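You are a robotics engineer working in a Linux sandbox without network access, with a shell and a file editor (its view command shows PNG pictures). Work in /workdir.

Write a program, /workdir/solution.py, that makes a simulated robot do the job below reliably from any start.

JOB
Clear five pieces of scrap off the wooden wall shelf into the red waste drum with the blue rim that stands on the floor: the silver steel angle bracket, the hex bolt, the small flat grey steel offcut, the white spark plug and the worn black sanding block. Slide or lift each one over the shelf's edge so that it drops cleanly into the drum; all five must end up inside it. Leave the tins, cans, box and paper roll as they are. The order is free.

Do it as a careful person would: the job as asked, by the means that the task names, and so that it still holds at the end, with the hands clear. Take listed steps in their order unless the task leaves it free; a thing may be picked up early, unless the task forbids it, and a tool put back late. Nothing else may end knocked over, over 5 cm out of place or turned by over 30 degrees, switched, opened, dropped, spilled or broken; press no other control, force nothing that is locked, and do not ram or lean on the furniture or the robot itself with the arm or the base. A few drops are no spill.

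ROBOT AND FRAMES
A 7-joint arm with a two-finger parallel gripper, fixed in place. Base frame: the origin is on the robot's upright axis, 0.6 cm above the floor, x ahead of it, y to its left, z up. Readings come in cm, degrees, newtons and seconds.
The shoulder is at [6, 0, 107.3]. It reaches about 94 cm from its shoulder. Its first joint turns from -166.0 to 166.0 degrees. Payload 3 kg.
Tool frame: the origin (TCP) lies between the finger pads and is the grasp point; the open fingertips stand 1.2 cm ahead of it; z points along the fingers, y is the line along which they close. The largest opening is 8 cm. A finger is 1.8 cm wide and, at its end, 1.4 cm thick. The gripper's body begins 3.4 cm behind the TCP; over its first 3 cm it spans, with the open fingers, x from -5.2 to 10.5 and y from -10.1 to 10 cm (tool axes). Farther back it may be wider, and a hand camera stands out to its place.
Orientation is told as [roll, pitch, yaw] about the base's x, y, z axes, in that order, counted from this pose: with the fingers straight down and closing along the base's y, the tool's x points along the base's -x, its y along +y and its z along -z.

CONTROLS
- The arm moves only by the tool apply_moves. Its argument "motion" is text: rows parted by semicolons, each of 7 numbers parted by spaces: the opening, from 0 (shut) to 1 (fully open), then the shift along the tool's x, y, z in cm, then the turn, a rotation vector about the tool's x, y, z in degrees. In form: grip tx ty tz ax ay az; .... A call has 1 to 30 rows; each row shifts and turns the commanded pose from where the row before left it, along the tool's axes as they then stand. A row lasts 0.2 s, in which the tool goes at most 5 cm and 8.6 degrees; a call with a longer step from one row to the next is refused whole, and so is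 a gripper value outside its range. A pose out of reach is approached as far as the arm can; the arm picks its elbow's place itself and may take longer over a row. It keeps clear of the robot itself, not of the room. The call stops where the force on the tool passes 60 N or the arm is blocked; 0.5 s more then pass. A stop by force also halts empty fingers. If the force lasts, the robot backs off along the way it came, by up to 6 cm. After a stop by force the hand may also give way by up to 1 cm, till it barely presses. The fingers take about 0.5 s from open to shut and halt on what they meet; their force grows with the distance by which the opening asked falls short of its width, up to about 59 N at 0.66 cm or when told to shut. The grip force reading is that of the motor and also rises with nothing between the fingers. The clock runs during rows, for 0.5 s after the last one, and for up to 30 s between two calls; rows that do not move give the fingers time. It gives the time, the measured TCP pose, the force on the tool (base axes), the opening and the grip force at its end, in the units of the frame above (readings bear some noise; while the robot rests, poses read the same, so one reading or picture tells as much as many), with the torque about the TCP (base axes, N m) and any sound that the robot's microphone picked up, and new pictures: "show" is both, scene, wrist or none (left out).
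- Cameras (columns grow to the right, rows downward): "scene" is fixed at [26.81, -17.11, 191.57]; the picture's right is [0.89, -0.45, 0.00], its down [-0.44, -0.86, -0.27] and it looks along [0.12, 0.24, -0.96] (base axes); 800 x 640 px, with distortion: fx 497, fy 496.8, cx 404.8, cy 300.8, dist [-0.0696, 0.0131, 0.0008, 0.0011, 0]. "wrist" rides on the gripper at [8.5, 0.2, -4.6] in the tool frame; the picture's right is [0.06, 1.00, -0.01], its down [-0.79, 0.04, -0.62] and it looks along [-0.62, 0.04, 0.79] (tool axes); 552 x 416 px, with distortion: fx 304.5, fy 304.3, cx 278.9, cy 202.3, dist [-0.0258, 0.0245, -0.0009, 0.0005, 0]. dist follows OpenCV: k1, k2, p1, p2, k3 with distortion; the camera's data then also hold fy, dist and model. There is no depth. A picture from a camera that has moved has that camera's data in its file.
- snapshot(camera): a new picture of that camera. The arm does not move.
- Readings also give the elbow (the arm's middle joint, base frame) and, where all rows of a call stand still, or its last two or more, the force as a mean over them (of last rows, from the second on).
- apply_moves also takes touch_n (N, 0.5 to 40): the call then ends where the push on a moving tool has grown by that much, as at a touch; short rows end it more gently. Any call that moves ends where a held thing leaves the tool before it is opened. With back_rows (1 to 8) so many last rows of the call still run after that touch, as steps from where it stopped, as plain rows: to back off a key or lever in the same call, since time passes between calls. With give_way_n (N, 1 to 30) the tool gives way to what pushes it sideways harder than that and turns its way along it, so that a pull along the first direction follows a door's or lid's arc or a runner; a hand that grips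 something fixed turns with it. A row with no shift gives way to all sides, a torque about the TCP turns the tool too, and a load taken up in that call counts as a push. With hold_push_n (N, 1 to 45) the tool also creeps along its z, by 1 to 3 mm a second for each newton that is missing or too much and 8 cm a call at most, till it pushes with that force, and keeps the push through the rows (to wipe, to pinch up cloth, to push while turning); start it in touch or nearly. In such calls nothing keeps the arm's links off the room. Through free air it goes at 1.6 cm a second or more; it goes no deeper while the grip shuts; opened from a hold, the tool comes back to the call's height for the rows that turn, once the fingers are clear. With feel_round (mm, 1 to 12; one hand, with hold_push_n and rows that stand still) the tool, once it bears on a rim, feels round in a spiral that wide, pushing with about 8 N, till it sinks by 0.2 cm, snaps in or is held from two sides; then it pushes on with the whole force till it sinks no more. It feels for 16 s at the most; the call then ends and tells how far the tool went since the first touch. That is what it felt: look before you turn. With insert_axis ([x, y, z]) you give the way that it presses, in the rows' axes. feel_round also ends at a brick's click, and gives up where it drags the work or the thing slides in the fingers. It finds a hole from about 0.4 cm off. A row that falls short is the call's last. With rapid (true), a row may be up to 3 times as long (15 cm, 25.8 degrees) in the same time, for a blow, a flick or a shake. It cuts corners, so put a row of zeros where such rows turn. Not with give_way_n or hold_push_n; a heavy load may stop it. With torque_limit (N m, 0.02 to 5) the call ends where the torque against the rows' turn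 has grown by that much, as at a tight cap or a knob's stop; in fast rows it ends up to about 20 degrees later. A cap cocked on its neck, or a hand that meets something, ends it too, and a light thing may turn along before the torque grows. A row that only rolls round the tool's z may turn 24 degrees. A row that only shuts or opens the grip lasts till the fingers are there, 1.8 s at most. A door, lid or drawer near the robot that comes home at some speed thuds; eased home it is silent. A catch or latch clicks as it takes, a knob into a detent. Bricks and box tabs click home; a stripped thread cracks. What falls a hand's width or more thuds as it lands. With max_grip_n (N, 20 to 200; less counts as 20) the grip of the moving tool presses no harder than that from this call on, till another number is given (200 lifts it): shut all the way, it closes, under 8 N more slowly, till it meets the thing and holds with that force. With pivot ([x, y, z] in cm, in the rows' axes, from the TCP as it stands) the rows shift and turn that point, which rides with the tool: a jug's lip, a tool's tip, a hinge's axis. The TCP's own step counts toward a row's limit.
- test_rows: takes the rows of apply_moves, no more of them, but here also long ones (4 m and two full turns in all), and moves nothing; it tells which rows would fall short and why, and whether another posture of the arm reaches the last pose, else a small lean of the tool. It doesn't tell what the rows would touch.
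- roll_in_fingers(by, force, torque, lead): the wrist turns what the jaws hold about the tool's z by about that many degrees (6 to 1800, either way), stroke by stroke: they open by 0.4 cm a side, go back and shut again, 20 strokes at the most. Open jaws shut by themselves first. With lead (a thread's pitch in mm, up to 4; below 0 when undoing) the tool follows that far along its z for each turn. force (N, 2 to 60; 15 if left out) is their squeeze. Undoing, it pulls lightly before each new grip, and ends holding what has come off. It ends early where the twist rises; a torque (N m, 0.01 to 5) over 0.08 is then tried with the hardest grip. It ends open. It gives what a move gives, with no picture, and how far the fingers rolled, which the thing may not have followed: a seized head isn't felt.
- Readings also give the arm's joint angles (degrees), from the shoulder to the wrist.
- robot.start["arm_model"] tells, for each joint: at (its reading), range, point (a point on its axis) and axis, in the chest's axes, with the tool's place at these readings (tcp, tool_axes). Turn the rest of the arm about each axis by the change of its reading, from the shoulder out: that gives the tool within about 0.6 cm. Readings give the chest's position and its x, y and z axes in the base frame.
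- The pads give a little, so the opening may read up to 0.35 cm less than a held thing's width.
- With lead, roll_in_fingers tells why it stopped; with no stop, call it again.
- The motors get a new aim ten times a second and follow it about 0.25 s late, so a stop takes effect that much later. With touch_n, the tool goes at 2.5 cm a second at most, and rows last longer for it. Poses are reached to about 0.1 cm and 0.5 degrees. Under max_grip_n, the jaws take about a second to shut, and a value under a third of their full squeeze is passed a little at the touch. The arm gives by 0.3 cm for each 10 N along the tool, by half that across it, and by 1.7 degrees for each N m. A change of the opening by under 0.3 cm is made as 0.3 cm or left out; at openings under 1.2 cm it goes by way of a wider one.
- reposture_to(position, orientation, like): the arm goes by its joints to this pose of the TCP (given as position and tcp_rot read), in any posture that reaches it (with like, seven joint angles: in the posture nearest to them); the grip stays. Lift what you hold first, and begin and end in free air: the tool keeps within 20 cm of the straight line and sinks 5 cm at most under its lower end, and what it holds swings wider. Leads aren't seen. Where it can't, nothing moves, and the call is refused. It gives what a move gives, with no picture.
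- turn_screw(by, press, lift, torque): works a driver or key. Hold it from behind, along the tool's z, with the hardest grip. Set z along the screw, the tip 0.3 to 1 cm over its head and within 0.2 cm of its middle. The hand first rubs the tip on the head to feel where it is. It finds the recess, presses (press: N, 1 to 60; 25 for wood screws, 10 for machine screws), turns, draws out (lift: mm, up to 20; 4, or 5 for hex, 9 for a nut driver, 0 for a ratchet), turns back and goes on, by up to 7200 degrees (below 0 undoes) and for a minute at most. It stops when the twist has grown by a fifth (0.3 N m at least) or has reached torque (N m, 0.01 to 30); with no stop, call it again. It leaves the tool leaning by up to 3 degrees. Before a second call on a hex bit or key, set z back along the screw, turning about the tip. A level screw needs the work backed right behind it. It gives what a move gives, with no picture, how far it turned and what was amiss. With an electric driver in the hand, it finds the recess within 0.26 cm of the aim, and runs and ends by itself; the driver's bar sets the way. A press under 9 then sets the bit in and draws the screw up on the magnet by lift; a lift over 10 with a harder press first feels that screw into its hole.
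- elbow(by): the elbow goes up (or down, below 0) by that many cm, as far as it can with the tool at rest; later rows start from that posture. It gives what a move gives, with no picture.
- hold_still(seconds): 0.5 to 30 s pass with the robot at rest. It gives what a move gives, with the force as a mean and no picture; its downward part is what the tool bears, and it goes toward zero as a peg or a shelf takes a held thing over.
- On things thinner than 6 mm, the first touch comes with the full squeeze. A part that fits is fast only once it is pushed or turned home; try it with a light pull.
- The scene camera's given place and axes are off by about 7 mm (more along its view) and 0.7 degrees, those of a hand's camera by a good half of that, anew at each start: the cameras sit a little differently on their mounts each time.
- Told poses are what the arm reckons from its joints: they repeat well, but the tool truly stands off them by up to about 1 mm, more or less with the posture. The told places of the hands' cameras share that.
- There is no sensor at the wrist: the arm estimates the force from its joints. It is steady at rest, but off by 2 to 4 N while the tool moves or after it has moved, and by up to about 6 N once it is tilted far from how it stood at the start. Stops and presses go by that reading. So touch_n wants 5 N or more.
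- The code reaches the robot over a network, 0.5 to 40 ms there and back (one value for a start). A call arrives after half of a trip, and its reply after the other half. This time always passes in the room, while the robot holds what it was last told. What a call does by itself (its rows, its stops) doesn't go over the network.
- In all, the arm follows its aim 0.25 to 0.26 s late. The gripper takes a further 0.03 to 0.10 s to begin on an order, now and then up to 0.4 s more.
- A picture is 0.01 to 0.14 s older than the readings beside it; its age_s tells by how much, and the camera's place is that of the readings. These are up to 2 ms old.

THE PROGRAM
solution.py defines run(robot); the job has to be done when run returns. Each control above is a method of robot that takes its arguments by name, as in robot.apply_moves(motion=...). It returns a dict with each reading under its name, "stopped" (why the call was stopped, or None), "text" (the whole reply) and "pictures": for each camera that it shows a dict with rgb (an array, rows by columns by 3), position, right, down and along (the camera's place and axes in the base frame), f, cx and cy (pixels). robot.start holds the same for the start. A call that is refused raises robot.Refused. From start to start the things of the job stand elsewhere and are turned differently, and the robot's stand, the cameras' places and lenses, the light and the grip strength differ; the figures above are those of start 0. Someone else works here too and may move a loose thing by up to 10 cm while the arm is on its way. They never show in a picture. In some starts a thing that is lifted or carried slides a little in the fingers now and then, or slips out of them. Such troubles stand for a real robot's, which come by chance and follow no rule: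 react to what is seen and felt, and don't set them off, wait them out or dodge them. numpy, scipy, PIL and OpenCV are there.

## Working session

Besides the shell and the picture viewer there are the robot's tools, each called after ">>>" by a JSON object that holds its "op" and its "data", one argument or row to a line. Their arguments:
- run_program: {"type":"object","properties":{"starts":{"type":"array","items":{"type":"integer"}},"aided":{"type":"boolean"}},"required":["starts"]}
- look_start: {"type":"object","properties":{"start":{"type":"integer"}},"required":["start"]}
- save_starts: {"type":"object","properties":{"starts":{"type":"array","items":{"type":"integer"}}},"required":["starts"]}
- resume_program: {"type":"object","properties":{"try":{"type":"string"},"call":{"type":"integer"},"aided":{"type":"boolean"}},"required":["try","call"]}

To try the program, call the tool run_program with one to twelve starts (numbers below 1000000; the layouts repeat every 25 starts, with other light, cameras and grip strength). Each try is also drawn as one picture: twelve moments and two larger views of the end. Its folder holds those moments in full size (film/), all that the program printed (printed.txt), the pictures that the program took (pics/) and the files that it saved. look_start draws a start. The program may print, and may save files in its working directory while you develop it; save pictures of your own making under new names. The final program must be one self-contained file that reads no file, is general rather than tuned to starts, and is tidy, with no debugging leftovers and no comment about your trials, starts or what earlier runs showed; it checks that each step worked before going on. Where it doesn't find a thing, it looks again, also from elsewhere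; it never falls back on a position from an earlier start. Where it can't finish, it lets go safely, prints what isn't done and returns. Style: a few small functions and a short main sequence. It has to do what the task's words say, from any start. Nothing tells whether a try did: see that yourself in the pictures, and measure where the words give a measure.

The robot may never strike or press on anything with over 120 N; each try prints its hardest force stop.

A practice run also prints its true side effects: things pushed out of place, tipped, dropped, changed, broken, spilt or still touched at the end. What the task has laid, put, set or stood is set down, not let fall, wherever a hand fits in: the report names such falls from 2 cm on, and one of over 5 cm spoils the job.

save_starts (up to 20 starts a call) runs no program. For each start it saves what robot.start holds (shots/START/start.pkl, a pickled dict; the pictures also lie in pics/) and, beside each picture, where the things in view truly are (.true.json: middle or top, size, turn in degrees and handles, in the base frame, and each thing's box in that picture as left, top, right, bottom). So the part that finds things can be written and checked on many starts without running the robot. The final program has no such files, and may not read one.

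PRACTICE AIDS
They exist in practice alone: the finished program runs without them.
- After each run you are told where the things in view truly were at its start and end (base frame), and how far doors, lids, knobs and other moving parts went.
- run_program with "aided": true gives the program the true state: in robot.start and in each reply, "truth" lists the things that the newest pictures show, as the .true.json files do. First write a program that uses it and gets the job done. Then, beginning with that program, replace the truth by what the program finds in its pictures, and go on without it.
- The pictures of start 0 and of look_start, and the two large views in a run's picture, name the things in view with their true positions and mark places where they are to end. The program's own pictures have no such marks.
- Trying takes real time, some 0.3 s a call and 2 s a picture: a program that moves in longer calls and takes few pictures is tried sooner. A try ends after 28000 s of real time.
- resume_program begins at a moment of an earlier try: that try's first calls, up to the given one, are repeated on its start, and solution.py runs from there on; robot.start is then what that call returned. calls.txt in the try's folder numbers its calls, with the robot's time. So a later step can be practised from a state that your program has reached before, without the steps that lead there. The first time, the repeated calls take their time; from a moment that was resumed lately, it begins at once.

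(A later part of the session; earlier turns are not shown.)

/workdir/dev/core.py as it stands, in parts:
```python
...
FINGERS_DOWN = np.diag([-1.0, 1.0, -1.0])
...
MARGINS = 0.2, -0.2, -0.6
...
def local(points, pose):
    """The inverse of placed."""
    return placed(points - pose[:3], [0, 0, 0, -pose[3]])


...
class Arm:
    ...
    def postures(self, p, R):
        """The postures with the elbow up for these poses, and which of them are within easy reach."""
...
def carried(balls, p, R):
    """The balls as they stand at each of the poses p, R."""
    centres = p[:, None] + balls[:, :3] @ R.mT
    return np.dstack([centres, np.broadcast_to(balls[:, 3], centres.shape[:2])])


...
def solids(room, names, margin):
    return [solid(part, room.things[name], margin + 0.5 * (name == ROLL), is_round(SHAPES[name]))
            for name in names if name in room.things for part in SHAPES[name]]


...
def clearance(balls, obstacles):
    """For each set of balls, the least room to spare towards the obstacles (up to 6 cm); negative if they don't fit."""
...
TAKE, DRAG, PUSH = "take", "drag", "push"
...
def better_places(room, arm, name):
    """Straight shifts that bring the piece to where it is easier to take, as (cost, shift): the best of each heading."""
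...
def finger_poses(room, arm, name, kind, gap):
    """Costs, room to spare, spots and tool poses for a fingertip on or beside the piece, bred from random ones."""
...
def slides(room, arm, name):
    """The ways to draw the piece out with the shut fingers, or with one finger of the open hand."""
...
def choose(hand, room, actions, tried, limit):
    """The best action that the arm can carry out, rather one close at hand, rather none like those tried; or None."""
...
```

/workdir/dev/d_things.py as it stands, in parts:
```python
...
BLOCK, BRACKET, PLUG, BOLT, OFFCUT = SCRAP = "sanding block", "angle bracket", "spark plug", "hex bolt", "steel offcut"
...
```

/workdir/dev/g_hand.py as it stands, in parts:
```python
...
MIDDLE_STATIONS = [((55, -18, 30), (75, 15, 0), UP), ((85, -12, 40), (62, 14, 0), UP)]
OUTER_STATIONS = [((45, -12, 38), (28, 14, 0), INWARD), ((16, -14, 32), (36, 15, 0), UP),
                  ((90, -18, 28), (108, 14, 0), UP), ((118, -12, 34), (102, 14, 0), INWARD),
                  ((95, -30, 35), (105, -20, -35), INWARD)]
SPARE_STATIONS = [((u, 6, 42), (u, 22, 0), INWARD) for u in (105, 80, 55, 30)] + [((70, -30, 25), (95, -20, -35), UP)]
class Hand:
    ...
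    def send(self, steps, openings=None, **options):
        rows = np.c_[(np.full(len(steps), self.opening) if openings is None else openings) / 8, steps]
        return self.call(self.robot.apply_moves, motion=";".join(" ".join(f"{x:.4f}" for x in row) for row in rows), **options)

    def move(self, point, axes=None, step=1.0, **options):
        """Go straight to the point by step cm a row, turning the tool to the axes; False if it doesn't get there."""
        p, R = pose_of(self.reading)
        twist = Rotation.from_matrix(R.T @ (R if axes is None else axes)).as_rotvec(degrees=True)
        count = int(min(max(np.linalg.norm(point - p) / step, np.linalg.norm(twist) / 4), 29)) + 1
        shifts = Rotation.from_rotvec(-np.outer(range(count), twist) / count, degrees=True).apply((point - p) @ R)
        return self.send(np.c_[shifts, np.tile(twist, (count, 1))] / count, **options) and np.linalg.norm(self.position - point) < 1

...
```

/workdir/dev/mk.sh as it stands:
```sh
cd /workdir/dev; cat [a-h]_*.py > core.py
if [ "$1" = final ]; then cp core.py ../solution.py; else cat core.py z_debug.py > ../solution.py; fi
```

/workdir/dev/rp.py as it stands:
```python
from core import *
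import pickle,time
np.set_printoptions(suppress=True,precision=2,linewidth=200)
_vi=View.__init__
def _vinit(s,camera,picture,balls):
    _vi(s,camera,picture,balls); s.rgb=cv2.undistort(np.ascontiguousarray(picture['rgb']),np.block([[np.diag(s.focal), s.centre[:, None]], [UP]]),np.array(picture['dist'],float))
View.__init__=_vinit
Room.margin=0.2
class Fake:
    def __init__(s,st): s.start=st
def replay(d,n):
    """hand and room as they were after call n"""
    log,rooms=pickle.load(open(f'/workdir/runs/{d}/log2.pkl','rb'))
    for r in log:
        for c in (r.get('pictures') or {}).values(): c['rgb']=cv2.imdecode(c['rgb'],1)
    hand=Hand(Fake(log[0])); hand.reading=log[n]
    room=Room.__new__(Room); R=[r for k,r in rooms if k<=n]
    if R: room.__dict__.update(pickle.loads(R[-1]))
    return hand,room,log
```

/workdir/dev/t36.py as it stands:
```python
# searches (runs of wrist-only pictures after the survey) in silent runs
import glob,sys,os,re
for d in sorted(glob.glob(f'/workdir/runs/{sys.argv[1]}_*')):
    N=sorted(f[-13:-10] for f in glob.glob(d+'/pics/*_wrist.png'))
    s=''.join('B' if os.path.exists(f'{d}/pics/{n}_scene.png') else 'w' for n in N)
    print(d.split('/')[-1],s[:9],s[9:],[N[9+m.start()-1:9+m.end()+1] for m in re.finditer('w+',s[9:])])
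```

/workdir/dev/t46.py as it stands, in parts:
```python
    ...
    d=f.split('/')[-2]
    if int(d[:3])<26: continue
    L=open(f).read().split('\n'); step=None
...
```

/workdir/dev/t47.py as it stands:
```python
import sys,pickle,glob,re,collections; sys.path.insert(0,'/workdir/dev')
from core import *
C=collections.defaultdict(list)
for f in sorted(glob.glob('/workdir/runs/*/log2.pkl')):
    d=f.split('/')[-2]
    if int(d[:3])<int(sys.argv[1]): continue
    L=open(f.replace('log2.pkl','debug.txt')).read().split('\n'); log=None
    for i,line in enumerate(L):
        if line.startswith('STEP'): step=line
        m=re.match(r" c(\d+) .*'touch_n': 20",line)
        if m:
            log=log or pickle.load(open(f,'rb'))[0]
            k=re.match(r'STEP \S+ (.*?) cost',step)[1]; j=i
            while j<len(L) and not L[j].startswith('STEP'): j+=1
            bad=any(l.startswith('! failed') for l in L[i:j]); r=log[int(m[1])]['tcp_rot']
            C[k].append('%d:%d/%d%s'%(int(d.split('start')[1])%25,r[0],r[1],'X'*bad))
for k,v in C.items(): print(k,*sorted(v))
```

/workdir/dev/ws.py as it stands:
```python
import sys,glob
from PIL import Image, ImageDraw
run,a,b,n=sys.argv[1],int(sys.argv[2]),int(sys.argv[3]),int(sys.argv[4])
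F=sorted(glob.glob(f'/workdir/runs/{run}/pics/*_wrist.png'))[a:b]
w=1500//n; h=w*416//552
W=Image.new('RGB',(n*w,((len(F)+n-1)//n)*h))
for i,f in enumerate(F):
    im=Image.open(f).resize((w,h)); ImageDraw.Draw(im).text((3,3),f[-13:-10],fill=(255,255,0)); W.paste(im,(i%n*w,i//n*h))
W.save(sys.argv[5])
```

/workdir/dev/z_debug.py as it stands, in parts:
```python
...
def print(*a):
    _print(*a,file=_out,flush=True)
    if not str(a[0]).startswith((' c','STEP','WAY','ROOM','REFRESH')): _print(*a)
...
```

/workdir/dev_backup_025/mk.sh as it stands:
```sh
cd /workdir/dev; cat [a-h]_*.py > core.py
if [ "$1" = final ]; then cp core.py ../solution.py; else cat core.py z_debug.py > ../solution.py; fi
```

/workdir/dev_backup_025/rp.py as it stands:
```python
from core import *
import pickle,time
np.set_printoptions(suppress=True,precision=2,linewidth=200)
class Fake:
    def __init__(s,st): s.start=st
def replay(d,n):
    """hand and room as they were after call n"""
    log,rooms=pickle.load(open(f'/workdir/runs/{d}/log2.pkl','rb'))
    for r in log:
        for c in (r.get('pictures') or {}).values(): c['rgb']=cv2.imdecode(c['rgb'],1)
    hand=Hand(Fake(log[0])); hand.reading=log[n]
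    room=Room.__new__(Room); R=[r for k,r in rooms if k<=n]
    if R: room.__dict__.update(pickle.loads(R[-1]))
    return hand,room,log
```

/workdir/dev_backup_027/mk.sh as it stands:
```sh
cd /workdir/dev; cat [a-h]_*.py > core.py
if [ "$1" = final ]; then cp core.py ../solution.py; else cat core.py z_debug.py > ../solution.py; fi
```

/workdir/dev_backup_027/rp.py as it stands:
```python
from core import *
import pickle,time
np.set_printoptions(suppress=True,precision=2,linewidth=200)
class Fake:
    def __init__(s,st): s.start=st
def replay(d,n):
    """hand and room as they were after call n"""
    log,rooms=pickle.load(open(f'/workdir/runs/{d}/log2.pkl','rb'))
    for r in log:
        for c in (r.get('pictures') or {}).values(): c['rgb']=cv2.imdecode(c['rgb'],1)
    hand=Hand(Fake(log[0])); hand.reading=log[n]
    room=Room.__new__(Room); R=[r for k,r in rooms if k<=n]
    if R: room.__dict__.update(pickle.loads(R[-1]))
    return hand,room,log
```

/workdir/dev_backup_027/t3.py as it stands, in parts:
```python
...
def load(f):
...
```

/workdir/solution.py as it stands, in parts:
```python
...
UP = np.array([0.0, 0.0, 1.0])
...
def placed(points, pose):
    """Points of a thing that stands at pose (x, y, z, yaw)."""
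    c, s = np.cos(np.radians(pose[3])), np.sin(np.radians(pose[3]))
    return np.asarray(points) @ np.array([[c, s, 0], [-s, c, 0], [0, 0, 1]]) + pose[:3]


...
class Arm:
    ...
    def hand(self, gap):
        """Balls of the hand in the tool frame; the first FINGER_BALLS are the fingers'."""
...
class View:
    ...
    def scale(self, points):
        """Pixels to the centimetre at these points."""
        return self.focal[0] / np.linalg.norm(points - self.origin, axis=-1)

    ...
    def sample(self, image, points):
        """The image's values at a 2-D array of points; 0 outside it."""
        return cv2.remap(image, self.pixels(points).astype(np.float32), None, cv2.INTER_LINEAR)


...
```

>>> {"op": "run_program", "data": {
  "starts": [13,38,63,88,113,138],
  "aided": true
}}

```text
start 13: the program ran to its end; ended at 382 s after 154 calls; force stops 0; side effects: none; picture: runs/068_start13/film.png
truly, at the start (base frame, cm): steel bracket middle [90.9, 0.7, 95.2], turned 84.0 degrees; waste drum middle [40.9, -18.8, 31.1], turned -68.0 degrees; hex bolt middle [71.1, 15.8, 93.6], turned -38.0 degrees; steel offcut middle [89.5, 19.4, 92.9], turned -110.0 degrees; spark plug middle [55.3, 30.1, 93.5], turned -48.0 degrees; sanding block middle [34.2, 60.7, 94.4], turned -147.0 degrees; seam sealer tin middle [57.3, 44.5, 99.7], turned -63.0 degrees; abrasive discs box middle [71.1, 33.4, 106.2], turned -107.0 degrees; zinc spray can middle [51.9, 60.6, 102.7], turned -71.0 degrees; combination spanner middle [61.0, 63.4, 128.7], turned 42.0 degrees; cavity wax can middle [74.9, 46.0, 102.7], turned -13.0 degrees; combination spanner middle [57.3, 67.5, 129.2], turned -137.0 degrees
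truly, at the end (base frame, cm): steel bracket middle [47.3, -8.9, 5.0], turned -34.0 degrees; waste drum middle [40.9, -18.8, 31.1], turned -68.0 degrees; hex bolt middle [49.6, -12.6, 3.4], turned 26.0 degrees; steel offcut middle [43.9, -16.2, 5.1], turned 111.0 degrees; spark plug middle [40.5, -7.2, 2.4], turned 94.0 degrees; sanding block middle [41.7, -16.6, 3.3], turned 71.0 degrees

start 38: the program ran to its end; ended at 323 s after 137 calls; force stops 0; side effects: none; picture: runs/068_start38/film.png
truly, at the start (base frame, cm): steel bracket middle [90.9, 0.7, 95.2], turned 84.0 degrees; waste drum middle [40.9, -18.8, 31.1], turned -68.0 degrees; hex bolt middle [71.1, 15.8, 93.6], turned -38.0 degrees; steel offcut middle [89.5, 19.4, 92.9], turned -110.0 degrees; spark plug middle [55.2, 30.2, 93.5], turned -48.0 degrees; sanding block middle [34.2, 60.7, 94.4], turned -147.0 degrees; seam sealer tin middle [57.3, 44.5, 99.7], turned -63.0 degrees; zinc spray can middle [51.9, 60.6, 102.7], turned -71.0 degrees; combination spanner middle [61.0, 63.4, 128.7], turned 42.0 degrees; combination spanner middle [57.3, 67.5, 129.2], turned -137.0 degrees
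truly, at the end (base frame, cm): steel bracket middle [34.1, -10.3, 4.1], turned 36.0 degrees; waste drum middle [40.9, -18.8, 31.1], turned -68.0 degrees; hex bolt middle [46.5, -4.8, 3.7], turned -45.0 degrees; steel offcut middle [48.5, -16.6, 1.7], turned -69.0 degrees; spark plug middle [48.1, -13.5, 2.4], turned 85.0 degrees; sanding block middle [41.8, -22.8, 3.3], turned 126.0 degrees

start 63: the program ran to its end; ended at 331 s after 134 calls; force stops 0; side effects: none; picture: runs/068_start63/film.png
truly, at the start (base frame, cm): steel bracket middle [90.9, 0.7, 95.2], turned 84.0 degrees; waste drum middle [40.9, -18.8, 31.1], turned -68.0 degrees; hex bolt middle [71.1, 15.8, 93.6], turned -38.0 degrees; steel offcut middle [89.5, 19.4, 92.9], turned -110.0 degrees; spark plug middle [55.2, 30.2, 93.5], turned -49.0 degrees; sanding block middle [34.2, 60.7, 94.4], turned -147.0 degrees
truly, at the end (base frame, cm): steel bracket middle [46.6, -8.3, 4.1], turned -28.0 degrees; waste drum middle [40.9, -18.8, 31.1], turned -68.0 degrees; hex bolt middle [46.1, -23.3, 2.5], turned 72.0 degrees; steel offcut middle [40.9, -16.9, 5.1], turned 153.0 degrees; spark plug middle [42.7, -25.7, 2.4], turned 35.0 degrees; sanding block middle [45.6, -18.8, 3.3], turned -1.0 degrees

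start 88: the program ran to its end; ended at 330 s after 139 calls; force stops 0; side effects: none; picture: runs/068_start88/film.png
truly, at the start (base frame, cm): steel bracket middle [90.9, 0.7, 95.2], turned 84.0 degrees; waste drum middle [40.9, -18.8, 31.1], turned -68.0 degrees; hex bolt middle [71.1, 15.8, 93.6], turned -38.0 degrees; steel offcut middle [89.5, 19.4, 92.9], turned -110.0 degrees; spark plug middle [55.2, 30.2, 93.5], turned -50.0 degrees; sanding block middle [34.2, 60.7, 94.4], turned -147.0 degrees; abrasive discs box middle [71.1, 33.4, 106.2], turned -107.0 degrees; seam sealer tin middle [57.3, 44.5, 99.7], turned -63.0 degrees; primer can middle [81.4, 24.3, 102.7], turned 8.0 degrees; cavity wax can middle [74.9, 46.0, 102.7], turned -13.0 degrees
truly, at the end (base frame, cm): steel bracket middle [41.3, -29.8, 4.1], turned -9.0 degrees; waste drum middle [40.9, -18.8, 31.1], turned -68.0 degrees; hex bolt middle [43.2, -10.7, 2.5], turned -147.0 degrees; steel offcut middle [42.4, -15.9, 5.1], turned 49.0 degrees; spark plug middle [34.3, -7.5, 2.4], turned 101.0 degrees; sanding block middle [43.9, -16.1, 3.3], turned 40.0 degrees

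start 113: the program ran to its end; ended at 352 s after 144 calls; force stops 0; side effects: none; picture: runs/068_start113/film.png
truly, at the start (base frame, cm): steel bracket middle [90.9, 0.7, 95.2], turned 84.0 degrees; waste drum middle [40.9, -18.8, 31.1], turned -68.0 degrees; hex bolt middle [71.1, 15.8, 93.6], turned -38.0 degrees; steel offcut middle [89.5, 19.4, 92.9], turned -110.0 degrees; spark plug middle [55.2, 30.2, 93.5], turned -47.0 degrees; sanding block middle [34.2, 60.7, 94.4], turned -147.0 degrees
truly, at the end (base frame, cm): steel bracket middle [38.6, -30.5, 4.1], turned 169.0 degrees; waste drum middle [40.9, -18.8, 31.1], turned -68.0 degrees; hex bolt middle [36.3, -6.4, 2.5], turned 76.0 degrees; steel offcut middle [44.3, -21.8, 1.7], turned -7.0 degrees; spark plug middle [38.9, -4.4, 2.4], turned -99.0 degrees; sanding block middle [42.4, -16.2, 3.3], turned 20.0 degrees

start 138: the program ran to its end; ended at 330 s after 137 calls; force stops 0; side effects: none; picture: runs/068_start138/film.png
truly, at the start (base frame, cm): steel bracket middle [90.9, 0.7, 95.2], turned 84.0 degrees; waste drum middle [40.9, -18.8, 31.1], turned -68.0 degrees; hex bolt middle [71.1, 15.8, 93.6], turned -38.0 degrees; steel offcut middle [89.5, 19.4, 92.9], turned -110.0 degrees; spark plug middle [55.2, 30.3, 93.5], turned -48.0 degrees; sanding block middle [34.2, 60.7, 94.4], turned -147.0 degrees; abrasive discs box middle [71.1, 33.4, 106.2], turned -107.0 degrees; seam sealer tin middle [57.3, 44.5, 99.7], turned -63.0 degrees; primer can middle [81.4, 24.3, 102.7], turned 8.0 degrees
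truly, at the end (base frame, cm): steel bracket middle [43.3, -6.5, 6.0], turned -19.0 degrees; waste drum middle [40.9, -18.8, 31.1], turned -68.0 degrees; hex bolt middle [50.9, -14.5, 2.5], turned 22.0 degrees; steel offcut middle [39.6, -15.3, 5.1], turned 179.0 degrees; spark plug middle [36.6, -11.6, 2.4], turned -35.0 degrees; sanding block middle [43.3, -15.7, 3.2], turned 29.0 degrees
```

```bash
cd /workdir && sh dev/mk.sh final; sed -i 's/if int(d\[:3\])<26: continue/if int(d[:3])<int(sys.argv[1]): continue/' dev/t47.py; python dev/t47.py 68; python dev/t44.py | grep 068_
```

```text
drag steel offcut 13:42/-7 13:43/-10 13:43/-11 13:43/-8 13:44/-10 13:44/-11
068_start113 118 gap 8 corner [ 1.23 -0.94 -0.01] 2nd [0.8  0.79 0.24] pull [14.39  2.97] came [14.44  2.9 ]
068_start13 127 gap 8 corner [ 1.25 -0.11  0.12] 2nd [0.81 1.6  0.46] pull [14.55  3.03] came [14.63  3.11]
068_start138 110 gap 8 corner [ 1.27 -0.77  0.14] 2nd [0.84 0.95 0.41] pull [14.6   3.04] came [14.71  3.11]
068_start38 111 gap 8 corner [ 0.66 -0.41  0.18] 2nd [0.21 1.3  0.5 ] pull [14.61  2.9 ] came [14.79  2.97]
068_start63 108 gap 8 corner [ 1.26 -0.22  0.02] 2nd [0.77 1.48 0.37] pull [14.39  2.99] came [14.53  3.04]
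068_start88 113 gap 8 corner [ 1.19 -0.25  0.07] 2nd [0.8  1.48 0.38] pull [14.53  2.94] came [14.67  2.9 ]
```

```bash
cd /workdir && sh dev/mk.sh final && awk 'length>128 {print FILENAME": "FNR": "length": "$0}' dev/[a-h]_*.py; python -m pyflakes solution.py 2>&1 | head
```

```text
dev/d_things.py: 118: 131:     rough = np.concatenate([sum(view.sample(image, spots[:, None] + placed(probes, [0, 0, 0, yaw])).sum(1) * view.scale(spots) ** 2
dev/e_route.py: 53: 130:             x, y, z = np.abs((px - cx) * c + (py - cy) * s) - hx, np.abs((py - cy) * c - (px - cx) * s) - hy, np.abs(pz - cz) - hz
dev/f_plan.py: 22: 130: SKEWS = {BLOCK: (0, -7, 7), BRACKET: (0, -10, 10), PLUG: (0, -15, 15, -30, 30), BOLT: (0, -20, 20), OFFCUT: (0, -12, 12, -24, 24)}
dev/g_hand.py: 51: 132:         return self.send(np.c_[shifts, np.tile(twist, (count, 1))] / count, **options) and np.linalg.norm(self.position - point) < 1
dev/g_hand.py: 144: 132:     stations = sorted(MIDDLE_STATIONS + OUTER_STATIONS[:-1] + SPARE_STATIONS[:-1], key=lambda station: abs(station[1][0] - here[0]))
dev/h_main.py: 55: 131:     if not all(hand.move(point, action.R, 0.5, touch_n=10) for point in (action.hover, action.above, action.p + UP * 0.5 * bears)):
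python3.13: No module named pyflakes
```

```bash
cd /workdir && python - <<'E'
def sub(f,old,new):
    p='/workdir/dev/'+f; s=open(p).read(); assert s.count(old)==1,(f,old); open(p,'w').write(s.replace(old,new))
sub('d_things.py',"""    rough = np.concatenate([sum(view.sample(image, spots[:, None] + placed(probes, [0, 0, 0, yaw])).sum(1) * view.scale(spots) ** 2
                                for view, image in evidence) for yaw in yaws])
""","""    rough = np.concatenate([sum(view.sample(image, points).sum(1) * view.scale(spots) ** 2 for view, image in evidence)
                            for points in (spots[:, None] + placed(probes, [0, 0, 0, yaw]) for yaw in yaws)])
""")
sub('e_route.py',"""            x, y, z = np.abs((px - cx) * c + (py - cy) * s) - hx, np.abs((py - cy) * c - (px - cx) * s) - hy, np.abs(pz - cz) - hz
""","""            dx, dy = px - cx, py - cy
            x, y, z = np.abs(dx * c + dy * s) - hx, np.abs(dy * c - dx * s) - hy, np.abs(pz - cz) - hz
""")
sub('f_plan.py',"""PLUG: (0, -15, 15, -30, 30), BOLT: (0, -20, 20), OFFCUT""","""PLUG: (0, -15, 15, -30, 30), BOLT: (0, -20, 20),
         OFFCUT""")
sub('g_hand.py',"""        return self.send(np.c_[shifts, np.tile(twist, (count, 1))] / count, **options) and np.linalg.norm(self.position - point) < 1
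""","""        steps = np.c_[shifts, np.tile(twist, (count, 1))] / count
        return self.send(steps, **options) and np.linalg.norm(self.position - point) < 1
""")
sub('g_hand.py',"""    stations = sorted(MIDDLE_STATIONS + OUTER_STATIONS[:-1] + SPARE_STATIONS[:-1], key=lambda station: abs(station[1][0] - here[0]))
""","""    stations = MIDDLE_STATIONS + OUTER_STATIONS[:-1] + SPARE_STATIONS[:-1]
    stations.sort(key=lambda station: abs(station[1][0] - here[0]))
""")
sub('h_main.py',"""    if not all(hand.move(point, action.R, 0.5, touch_n=10) for point in (action.hover, action.above, action.p + UP * 0.5 * bears)):
""","""    points = action.hover, action.above, action.p + UP * 0.5 * bears
    if not all(hand.move(point, action.R, 0.5, touch_n=10) for point in points):
""")
E
sh dev/mk.sh final && python -c "import ast;ast.parse(open('/workdir/solution.py').read())" && cp solution.py dev/final_069.py && grep -c "truth\|pickle\|open(" solution.py
```

```text
0
```

>>> {"op": "run_program", "data": {
  "starts": [148,149,150,151,152,153,154,155,156,157,158,159]
}}

```text
start 148: the program ran to its end; ended at 372 s after 168 calls; force stops 0; side effects: none; picture: runs/069_start148/film.png
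truly, at the start (base frame, cm): steel bracket middle [77.8, 11.2, 95.1], turned 43.0 degrees; waste drum middle [44.1, 2.3, 27.7], turned 50.0 degrees; hex bolt middle [58.7, 24.6, 93.4], turned -47.0 degrees; steel offcut middle [69.1, 14.4, 92.8], turned -161.0 degrees; spark plug middle [47.5, 41.4, 93.4], turned -40.0 degrees; sanding block middle [23.7, 58.0, 94.3], turned 159.0 degrees; abrasive discs box middle [59.1, 41.5, 106.1], turned -15.0 degrees; primer can middle [69.8, 32.9, 102.6], turned -39.0 degrees; seam sealer tin middle [37.5, 50.7, 99.6], turned -44.0 degrees; cavity wax can middle [52.2, 52.0, 102.6], turned -80.0 degrees; masking tape roll middle [65.6, 47.9, 152.7], turned -41.0 degrees; combination spanner middle [43.2, 68.7, 128.6], turned 50.0 degrees
truly, at the end (base frame, cm): steel bracket middle [48.1, 1.6, 3.6], turned -104.0 degrees; waste drum middle [44.2, 2.3, 27.7], turned 50.0 degrees; steel offcut middle [57.9, 5.0, 1.5], turned -132.0 degrees; spark plug middle [54.4, -0.1, 2.2], turned -45.0 degrees; sanding block middle [40.2, 4.8, 3.1], turned 90.0 degrees; primer can middle [69.8, 32.9, 102.6], turned -39.0 degrees; abrasive discs box middle [59.1, 41.5, 106.1], turned -15.0 degrees

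start 149: the program ran to its end; ended at 336 s after 156 calls; force stops 0; side effects: none; picture: runs/069_start149/film.png
truly, at the start (base frame, cm): steel bracket middle [76.6, 11.5, 94.1], turned -34.0 degrees; waste drum middle [47.8, 7.1, 27.7], turned 135.0 degrees; hex bolt middle [62.5, 21.9, 92.5], turned -48.0 degrees; steel offcut middle [58.0, 24.0, 91.8], turned -138.0 degrees; spark plug middle [46.0, 33.4, 92.4], turned -45.0 degrees; sanding block middle [24.6, 59.4, 93.3], turned 167.0 degrees; zinc spray can middle [37.3, 58.8, 101.6], turned -24.0 degrees; seam sealer tin middle [49.6, 52.1, 98.6], turned -50.0 degrees; combination spanner middle [45.8, 70.9, 128.1], turned -133.0 degrees; combination spanner middle [49.7, 67.0, 127.6], turned 46.0 degrees; combination spanner middle [41.9, 74.7, 128.6], turned -136.0 degrees; combination spanner middle [38.0, 78.6, 129.1], turned 136.0 degrees; stone chip tin middle [21.7, 78.4, 95.1], turned -80.0 degrees
truly, at the end (base frame, cm): steel bracket middle [42.5, -1.4, 5.2], turned 32.0 degrees; waste drum middle [47.8, 7.1, 27.7], turned 135.0 degrees; hex bolt middle [57.6, 17.4, 1.3], turned -122.0 degrees; steel offcut middle [45.9, 7.8, 3.9], turned 153.0 degrees; spark plug middle [37.1, 1.6, 1.2], turned -34.0 degrees; sanding block middle [47.1, 6.5, 2.1], turned 109.0 degrees; primer can middle [73.4, 29.3, 101.6], turned -2.0 degrees; abrasive discs box middle [67.1, 37.9, 105.1], turned -32.0 degrees; cavity wax can middle [60.5, 47.4, 101.6], turned -37.0 degrees; seam sealer tin middle [49.6, 52.1, 98.6], turned -50.0 degrees

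start 150: the program ran to its end; ended at 358 s after 157 calls; force stops 0; side effects: none; picture: runs/069_start150/film.png
truly, at the start (base frame, cm): steel bracket middle [83.0, 1.1, 93.9], turned -20.0 degrees; waste drum middle [45.8, -32.0, 28.7], turned 24.0 degrees; hex bolt middle [68.5, 13.7, 92.3], turned -35.0 degrees; steel offcut middle [62.4, 16.9, 91.5], turned 36.0 degrees; spark plug middle [56.4, 31.3, 92.2], turned -38.0 degrees; sanding block middle [25.9, 50.4, 93.1], turned -89.0 degrees; seam sealer tin middle [46.4, 35.3, 98.4], turned -84.0 degrees; zinc spray can middle [40.4, 55.2, 101.4], turned 0.0 degrees; combination spanner middle [46.9, 61.8, 127.9], turned -127.0 degrees; combination spanner middle [51.2, 58.3, 127.4], turned 52.0 degrees; combination spanner middle [42.6, 65.2, 128.4], turned -130.0 degrees; combination spanner middle [38.2, 68.6, 128.8], turned 143.0 degrees; combination spanner middle [33.9, 72.0, 129.3], turned -38.0 degrees; combination spanner middle [29.6, 75.4, 129.8], turned -143.0 degrees; stone chip tin middle [22.2, 69.3, 94.9], turned -20.0 degrees; cavity wax can middle [64.3, 43.3, 101.4], turned -46.0 degrees
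truly, at the end (base frame, cm): steel bracket middle [45.2, -24.7, 2.7], turned -107.0 degrees; waste drum middle [45.8, -32.0, 28.7], turned 24.0 degrees; hex bolt middle [45.9, -45.9, 1.1], turned 82.0 degrees; steel offcut middle [41.8, -44.6, 0.4], turned 21.0 degrees; spark plug middle [45.0, -37.6, 4.4], turned -130.0 degrees; sanding block middle [45.3, -35.8, 1.9], turned 174.0 degrees

start 151: the program ran to its end; ended at 325 s after 136 calls; force stops 0; side effects: none; picture: runs/069_start151/film.png
truly, at the start (base frame, cm): steel bracket middle [78.9, 32.3, 94.6], turned 8.0 degrees; waste drum middle [46.4, 1.3, 30.6], turned -80.0 degrees; hex bolt middle [64.0, 31.3, 92.9], turned -41.0 degrees; steel offcut middle [67.9, 21.4, 92.2], turned 114.0 degrees; spark plug middle [46.1, 42.0, 92.9], turned -43.0 degrees; sanding block middle [28.8, 62.8, 93.8], turned 20.0 degrees; seam sealer tin middle [47.0, 54.0, 99.1], turned -53.0 degrees; zinc spray can middle [38.7, 75.0, 102.1], turned -22.0 degrees; combination spanner middle [48.0, 75.7, 128.1], turned 49.0 degrees; combination spanner middle [43.9, 79.4, 128.6], turned -130.0 degrees; combination spanner middle [39.8, 83.0, 129.1], turned -133.0 degrees; stone chip tin middle [17.1, 81.7, 95.6], turned -20.0 degrees; combination spanner middle [35.7, 86.7, 129.5], turned 140.0 degrees; combination spanner middle [31.6, 90.4, 130.0], turned -42.0 degrees; cavity wax can middle [62.0, 59.1, 102.1], turned 7.0 degrees; combination spanner middle [27.5, 94.0, 130.5], turned -146.0 degrees
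truly, at the end (base frame, cm): steel bracket middle [38.6, -1.3, 3.4], turned -64.0 degrees; waste drum middle [46.4, 1.3, 30.6], turned -80.0 degrees; hex bolt middle [39.0, 6.8, 1.8], turned -162.0 degrees; steel offcut middle [45.8, -1.6, 1.1], turned -95.0 degrees; spark plug middle [47.2, 17.1, 3.2], turned -78.0 degrees; sanding block middle [42.4, 10.5, 2.6], turned 112.0 degrees

start 152: the program ran to its end; ended at 394 s after 169 calls; force stops 0; side effects: none; picture: runs/069_start152/film.png
truly, at the start (base frame, cm): steel bracket middle [63.2, 18.7, 93.8], turned -9.0 degrees; waste drum middle [38.5, -22.7, 30.5], turned -71.0 degrees; hex bolt middle [56.5, 28.8, 92.1], turned -57.0 degrees; steel offcut middle [69.9, 28.2, 91.4], turned -12.0 degrees; spark plug middle [38.7, 38.8, 92.1], turned -43.0 degrees; sanding block middle [8.6, 69.1, 93.0], turned -138.0 degrees; seam sealer tin middle [40.0, 54.0, 98.3], turned -19.0 degrees; cavity wax can middle [51.8, 51.9, 101.3], turned -23.0 degrees; abrasive discs box middle [60.4, 47.2, 104.8], turned -31.0 degrees; primer can middle [66.3, 35.8, 101.3], turned 6.0 degrees
truly, at the end (base frame, cm): steel bracket middle [28.2, -15.0, 2.6], turned -122.0 degrees; waste drum middle [38.5, -22.7, 30.5], turned -71.0 degrees; hex bolt middle [34.1, -23.9, 1.0], turned -26.0 degrees; steel offcut middle [33.2, -28.6, 0.3], turned 41.0 degrees; spark plug middle [27.6, -27.6, 0.9], turned 25.0 degrees; sanding block middle [36.0, -16.6, 1.8], turned 65.0 degrees

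start 153: the program ran to its end; ended at 479 s after 203 calls; force stops 0; side effects: none; picture: runs/069_start153/film.png
truly, at the start (base frame, cm): steel bracket middle [73.5, -40.7, 94.6], turned -7.0 degrees; waste drum middle [26.5, -43.5, 29.0], turned -59.0 degrees; hex bolt middle [61.8, -28.9, 92.9], turned -79.0 degrees; steel offcut middle [73.1, -33.6, 92.2], turned -41.0 degrees; spark plug middle [67.3, -8.5, 92.9], turned -87.0 degrees; sanding block middle [80.6, 31.5, 93.8], turned -169.0 degrees; seam sealer tin middle [63.8, 4.2, 99.1], turned -133.0 degrees; abrasive discs box middle [79.5, -17.4, 105.6], turned -87.0 degrees; cavity wax can middle [78.5, -1.5, 102.1], turned -126.0 degrees; primer can middle [82.3, -29.5, 102.1], turned -113.0 degrees
truly, at the end (base frame, cm): steel bracket middle [22.7, -50.3, 1.2], turned -67.0 degrees; waste drum middle [26.5, -43.5, 29.0], turned -59.0 degrees; hex bolt middle [20.4, -30.5, 1.7], turned -162.0 degrees; spark plug middle [39.6, -36.2, 1.7], turned 38.0 degrees; sanding block middle [25.2, -37.8, 2.9], turned 105.0 degrees

start 154: the program ran to its end; ended at 343 s after 149 calls; force stops 0; side effects: none; picture: runs/069_start154/film.png
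truly, at the start (base frame, cm): steel bracket middle [76.2, 22.2, 94.2], turned -125.0 degrees; waste drum middle [47.2, -2.3, 30.0], turned 27.0 degrees; hex bolt middle [57.7, 22.0, 92.5], turned -61.0 degrees; steel offcut middle [58.1, 29.4, 91.8], turned -6.0 degrees; spark plug middle [45.7, 39.5, 92.5], turned -44.0 degrees; sanding block middle [12.8, 64.3, 93.4], turned -115.0 degrees; abrasive discs box middle [60.7, 42.4, 105.2], turned -34.0 degrees; cavity wax can middle [50.8, 49.0, 101.7], turned -4.0 degrees; primer can middle [68.9, 31.6, 101.7], turned -66.0 degrees; seam sealer tin middle [35.3, 51.1, 98.7], turned -2.0 degrees
truly, at the end (base frame, cm): steel bracket middle [53.6, 1.8, 3.0], turned -72.0 degrees; waste drum middle [47.2, -2.3, 30.0], turned 27.0 degrees; hex bolt middle [42.8, 7.8, 1.3], turned -19.0 degrees; steel offcut middle [56.4, -1.9, 1.1], turned -160.0 degrees; spark plug middle [50.1, 10.0, 1.3], turned 120.0 degrees; sanding block middle [41.4, -2.9, 2.2], turned 125.0 degrees; primer can middle [68.9, 31.6, 101.7], turned -66.0 degrees; abrasive discs box middle [60.7, 42.4, 105.2], turned -34.0 degrees

start 155: the program ran to its end; ended at 502 s after 260 calls; force stops 0; side effects: hex bolt was dropped, not set down; steel offcut was dropped, not set down; picture: runs/069_start155/film.png
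truly, at the start (base frame, cm): steel bracket middle [68.6, 18.3, 94.5], turned 90.0 degrees; waste drum middle [59.6, 0.9, 27.9], turned 61.0 degrees; hex bolt middle [57.3, 20.8, 92.9], turned -24.0 degrees; steel offcut middle [52.6, 18.4, 92.2], turned 72.0 degrees; spark plug middle [40.8, 31.9, 92.8], turned -41.0 degrees; sanding block middle [16.2, 59.7, 93.7], turned -117.0 degrees; abrasive discs box middle [60.5, 39.2, 105.5], turned -28.0 degrees; masking paper roll middle [85.1, 20.2, 128.0], turned -45.0 degrees; primer can middle [71.5, 36.6, 102.0], turned -8.0 degrees; seam sealer tin middle [41.6, 46.2, 99.0], turned -73.0 degrees
truly, at the end (base frame, cm): steel bracket middle [67.3, 0.1, 3.3], turned 160.0 degrees; waste drum middle [59.6, 0.9, 27.9], turned 61.0 degrees; hex bolt middle [59.4, 8.1, 1.7], turned 71.0 degrees; steel offcut middle [52.1, -5.9, 0.9], turned -23.0 degrees; spark plug middle [65.8, 10.4, 1.6], turned 107.0 degrees; sanding block middle [55.7, -3.4, 2.6], turned 126.0 degrees; masking paper roll middle [85.1, 20.2, 128.0], turned -45.0 degrees; primer can middle [71.5, 36.6, 102.0], turned -8.0 degrees; abrasive discs box middle [60.5, 39.2, 105.5], turned -28.0 degrees
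Not done: not known to be in the drum: hex bolt, steel offcut

start 156: the program ran to its end; ended at 349 s after 151 calls; force stops 0; side effects: none; picture: runs/069_start156/film.png
truly, at the start (base frame, cm): steel bracket middle [70.3, 20.7, 94.5], turned 41.0 degrees; waste drum middle [47.2, -1.0, 27.4], turned -180.0 degrees; hex bolt middle [55.7, 21.0, 92.8], turned -49.0 degrees; steel offcut middle [54.8, 14.8, 92.1], turned -32.0 degrees; spark plug middle [40.0, 32.6, 92.8], turned -44.0 degrees; sanding block middle [24.2, 71.0, 93.7], turned 55.0 degrees; masking paper roll middle [83.4, 17.9, 128.0], turned 3.0 degrees
truly, at the end (base frame, cm): steel bracket middle [41.3, 6.4, 3.2], turned -98.0 degrees; waste drum middle [47.2, -1.0, 27.4], turned -180.0 degrees; hex bolt middle [39.7, -2.4, 1.5], turned 6.0 degrees; steel offcut middle [37.5, -2.9, 0.9], turned 14.0 degrees; spark plug middle [36.1, -9.3, 1.5], turned 79.0 degrees; sanding block middle [55.3, 6.5, 2.4], turned -66.0 degrees; abrasive discs box middle [59.5, 38.0, 105.5], turned -59.0 degrees; primer can middle [71.8, 34.1, 102.0], turned -35.0 degrees; masking paper roll middle [83.4, 17.9, 128.0], turned 3.0 degrees

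start 157: the program ran to its end; ended at 448 s after 199 calls; force stops 0; side effects: none; picture: runs/069_start157/film.png
truly, at the start (base frame, cm): steel bracket middle [66.5, -48.8, 94.4], turned 50.0 degrees; waste drum middle [40.2, -49.8, 27.7], turned 13.0 degrees; hex bolt middle [59.6, -22.4, 92.7], turned -87.0 degrees; steel offcut middle [70.5, -32.6, 92.0], turned -48.0 degrees; spark plug middle [63.9, -1.2, 92.7], turned -82.0 degrees; sanding block middle [48.6, 44.5, 93.6], turned -75.0 degrees; seam sealer tin middle [58.6, 11.9, 98.9], turned -83.0 degrees; abrasive discs box middle [77.3, -12.1, 105.4], turned -87.0 degrees; primer can middle [75.3, -22.0, 101.9], turned -26.0 degrees
truly, at the end (base frame, cm): steel bracket middle [31.1, -45.9, 3.2], turned 104.0 degrees; waste drum middle [40.2, -49.8, 27.7], turned 13.0 degrees; hex bolt middle [48.3, -38.4, 1.5], turned 47.0 degrees; steel offcut middle [79.1, -28.6, 92.0], turned -56.0 degrees; spark plug middle [49.1, -57.3, 1.5], turned 84.0 degrees; sanding block middle [42.6, -45.6, 2.4], turned -147.0 degrees; primer can middle [75.3, -22.0, 101.9], turned -26.0 degrees; masking paper roll middle [81.2, -42.5, 127.9], turned -88.0 degrees
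Not done: not known to be in the drum: steel offcut

start 158: the program ran to its end; ended at 331 s after 151 calls; force stops 0; side effects: none; picture: runs/069_start158/film.png
truly, at the start (base frame, cm): steel bracket middle [85.9, -4.1, 95.4], turned -55.0 degrees; waste drum middle [70.6, -14.5, 29.0], turned -41.0 degrees; hex bolt middle [65.9, 12.3, 93.8], turned -39.0 degrees; steel offcut middle [59.0, 11.6, 93.1], turned -75.0 degrees; spark plug middle [57.1, 30.2, 93.7], turned -51.0 degrees; sanding block middle [28.4, 56.4, 94.6], turned -27.0 degrees; seam sealer tin middle [45.4, 43.2, 99.9], turned -20.0 degrees; cavity wax can middle [62.6, 40.1, 102.9], turned -41.0 degrees; abrasive discs box middle [72.3, 28.7, 106.4], turned -49.0 degrees; combination spanner middle [57.8, 57.9, 128.9], turned 39.0 degrees; combination spanner middle [54.4, 62.2, 129.4], turned -140.0 degrees; zinc spray can middle [52.7, 56.8, 102.9], turned -14.0 degrees; masking tape roll middle [65.5, 46.4, 153.3], turned -51.0 degrees; primer can middle [76.9, 19.3, 102.9], turned -68.0 degrees; combination spanner middle [50.9, 66.5, 129.9], turned -143.0 degrees; masking tape roll middle [75.9, 33.4, 153.0], turned -51.0 degrees
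truly, at the end (base frame, cm): steel bracket middle [63.6, -2.4, 4.0], turned -146.0 degrees; waste drum middle [70.6, -14.5, 29.0], turned -41.0 degrees; hex bolt middle [83.9, -7.3, 2.5], turned 13.0 degrees; steel offcut middle [60.1, -0.7, 1.9], turned -140.0 degrees; spark plug middle [65.4, -1.3, 2.5], turned -49.0 degrees; sanding block middle [71.5, -19.3, 3.4], turned -123.0 degrees; primer can middle [76.9, 19.3, 102.9], turned -68.0 degrees; masking paper roll middle [91.7, 6.3, 128.9], turned -71.0 degrees

start 159: the program ran to its end; ended at 416 s after 165 calls; force stops 0; side effects: none; picture: runs/069_start159/film.png
truly, at the start (base frame, cm): steel bracket middle [74.6, 23.0, 94.3], turned 10.0 degrees; waste drum middle [50.9, -10.0, 27.8], turned 104.0 degrees; hex bolt middle [62.5, 25.1, 92.6], turned -32.0 degrees; steel offcut middle [59.1, 35.8, 91.9], turned -161.0 degrees; spark plug middle [46.0, 36.7, 92.6], turned -48.0 degrees; sanding block middle [31.4, 71.8, 93.5], turned 55.0 degrees; seam sealer tin middle [42.2, 48.8, 98.8], turned -3.0 degrees; zinc spray can middle [39.9, 66.1, 101.8], turned -53.0 degrees; combination spanner middle [51.2, 70.0, 127.8], turned 43.0 degrees; combination spanner middle [47.5, 74.0, 128.3], turned -136.0 degrees; cavity wax can middle [57.2, 49.2, 101.8], turned -18.0 degrees; stone chip tin middle [20.3, 76.9, 95.3], turned 7.0 degrees; combination spanner middle [43.7, 78.0, 128.7], turned -139.0 degrees; combination spanner middle [40.0, 82.1, 129.2], turned 134.0 degrees; combination spanner middle [36.3, 86.1, 129.7], turned -47.0 degrees; abrasive discs box middle [67.3, 44.8, 105.3], turned -36.0 degrees
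truly, at the end (base frame, cm): steel bracket middle [49.8, -2.8, 3.1], turned -45.0 degrees; waste drum middle [50.9, -10.0, 27.8], turned 104.0 degrees; hex bolt middle [50.4, 5.0, 1.4], turned 94.0 degrees; steel offcut middle [58.4, -3.1, 0.7], turned 148.0 degrees; spark plug middle [64.5, -4.1, 1.3], turned 57.0 degrees; sanding block middle [48.4, -17.8, 4.0], turned -47.0 degrees
```

```bash
cd /workdir; python dev/t36.py 069; ls runs/069_start157/pics/*wrist.png | wc -l; python dev/ws.py 069_start157 15 35 5 pics/sheet.png
```

```text
069_start148 BBwBwBwBw BBBBBBBBBBBBBBB []
069_start149 BBwBwBwBw BBBBBBBBBBBBB []
069_start150 BBwBwBwBw BBBwwBBBBBBBBBBB [['056', '068', '070', '076']]
069_start151 BBwBwBwBw BBBBBBBBBBBB []
069_start152 BBwBwBwBw BBBBBwwBBBBBBBBBB [['082', '092', '094', '100']]
069_start153 BBwBwBwBw BBBBBBBBBBBBBBBBBBBB []
069_start154 BBwBwBwBw BBBBBBBBBBBB []
069_start155 BBwBwBwBw BwwwwwwwwwwBBBBBBwwwwwwwwwwBBBBBBwBwBwBwBwBwBwwwwwwwwww [['035', '049', '052', '055', '058', '060', '063', '065', '069', '071', '074', '077'], ['136', '147', '149', '153', '156', '158', '160', '163', '166', '168', '171', '176'], ['220', '225', '228'], ['228', '231', '235'], ['235', '239', '243'], ['243', '246', '248'], ['248', '250', '253'], ['253', '256', '259'], ['259', '262', '264', '266', '268', '272', '275', '278', '281', '283', '285']]
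069_start156 BBwBwBwBw BBBBBBBBBBBB []
069_start157 BBwBwBwBw BBBBBBwwBBBBBBBBwBwBwBwBwBw [['091', '103', '106', '112'], ['179', '184', '187'], ['187', '189', '193'], ['193', '197', '201'], ['201', '204', '206'], ['206', '209', '213'], ['213', '217']]
069_start158 BBwBwBwBw BBBBBBBBBBBB []
069_start159 BBwBwBwBw BBBBBBBBBBBBBBB []
36
```

View /workdir/pics/sheet.png

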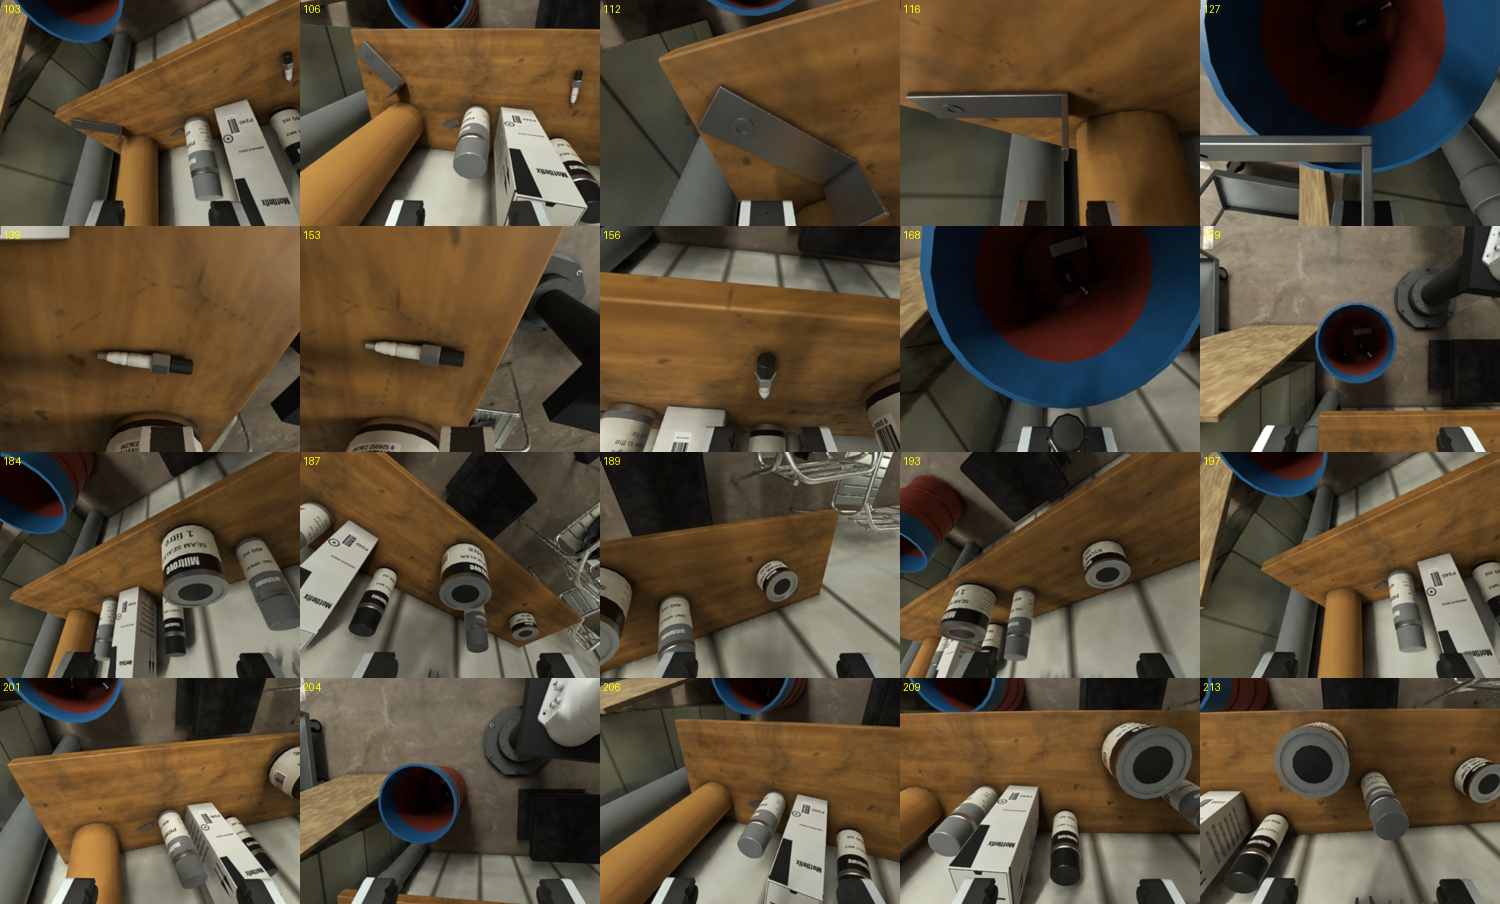

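```bash
cd /workdir/dev && nproc && free -g | head -2 && cat > t48.py <<'E'
from rp import *
import sys
hand,room,T=pickle.load(open('rooms/7.pkl','rb')); room.surveyed=True
print({n:local(p[:3],room.shelf)[:2].round(1).tolist() for n,p in room.things.items()})
for n in room.pieces: del room.things[n]
room.things[OFFCUT]=np.array([79.1,-28.6,room.shelf[2],-56]); print(local(room.things[OFFCUT][:3],room.shelf),room.shelf)
room.margin=0
for gap in (0,8,0,8):
    cost,spare,spots,p,R=finger_poses(room,hand.arm,OFFCUT,DRAG,gap); k=spare.argmax()
    print(gap,spare[k].round(2),Rotation.from_matrix(R[k]@FINGERS_DOWN).as_euler('xyz',degrees=True).round(), {n:round(float(clearance(carried(hand.arm.hand(gap),p[k:k+1],R[k:k+1]),solids(room,[n],0))[0]),2) for n in room.things}, hand.arm.postures(p[k:k+1],R[k:k+1])[0].round())
for room.margin in MARGINS:
    A=slides(room,hand.arm,OFFCUT); print(room.margin,len(A),min([a.cost for a in A],default=None),choose(hand,room,A,[],30) is not None,[(round(c,1),local(s,[0,0,0,room.shelf[3]])[:2].round().tolist()) for c,s in better_places(room,hand.arm,OFFCUT)][:6])
E
python t48.py
```

```text
2
               total        used        free      shared  buff/cache   available
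Mem:               3           0           3           0           0           3
{'big tin': [63.5, 8.7], 'box': [89.5, 24.5], 'small tin': [23.4, 16.9], 'can 1': [99.1, 21.4], 'can 2': [51.1, 17.7], 'can 3': [77.7, 28.7], 'paper roll': [120.2, 24.9], 'sanding block': [29.9, 2.5], 'angle bracket': [124.8, 9.4], 'spark plug': [77.0, 12.3], 'hex bolt': [97.6, 5.6], 'steel offcut': [109.2, 15.3]}
[106.13  24.22   0.  ] [ 42.66  73.97  91.98 -83.3 ]
0 -1.2 [  -4.   49. -157.] {'big tin': 6.0, 'box': 2.39, 'small tin': 6.0, 'can 1': -1.1, 'can 2': 6.0, 'can 3': 6.0, 'paper roll': -1.2, 'steel offcut': 0.14} [[-36.  39.  14.  92.  62.  35.  80.]]
8 -0.74 [ -20.   32. -150.] {'big tin': 6.0, 'box': 2.89, 'small tin': 6.0, 'can 1': -0.74, 'can 2': 6.0, 'can 3': 6.0, 'paper roll': -0.62, 'steel offcut': 0.27} [[-29.  41.   2.  79.  40.  67.  99.]]
0 -1.12 [  -2.   50. -156.] {'big tin': 6.0, 'box': 2.57, 'small tin': 6.0, 'can 1': -0.74, 'can 2': 6.0, 'can 3': 6.0, 'paper roll': -1.12, 'steel offcut': 0.12} [[-36.  38.  14.  93.  63.  35.  77.]]
8 -0.75 [ -21.   33. -154.] {'big tin': 6.0, 'box': 2.61, 'small tin': 6.0, 'can 1': -0.75, 'can 2': 6.0, 'can 3': 6.0, 'paper roll': -0.66, 'steel offcut': 0.28} [[-29.  41.   2.  80.  42.  66.  99.]]
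0.2 0 None False [(np.float64(1.7), [5.0, -14.0]), (np.float64(2.4), [10.0, -11.0]), (np.float64(2.7), [3.0, -9.0]), (np.float64(3.7), [0.0, -15.0]), (np.float64(3.9), [0.0, -10.0]), (np.float64(4.4), [6.0, -8.0])]
-0.2 0 None False [(np.float64(1.6), [5.0, -14.0]), (np.float64(2.2), [10.0, -11.0]), (np.float64(2.7), [3.0, -9.0]), (np.float64(3.4), [6.0, -8.0]), (np.float64(3.5), [0.0, -15.0]), (np.float64(3.7), [0.0, -10.0])]
-0.6 0 None False [(np.float64(1.6), [5.0, -14.0]), (np.float64(2.1), [10.0, -11.0]), (np.float64(2.2), [3.0, -9.0]), (np.float64(2.7), [6.0, -8.0]), (np.float64(2.9), [0.0, -15.0]), (np.float64(3.5), [0.0, -10.0])]
```

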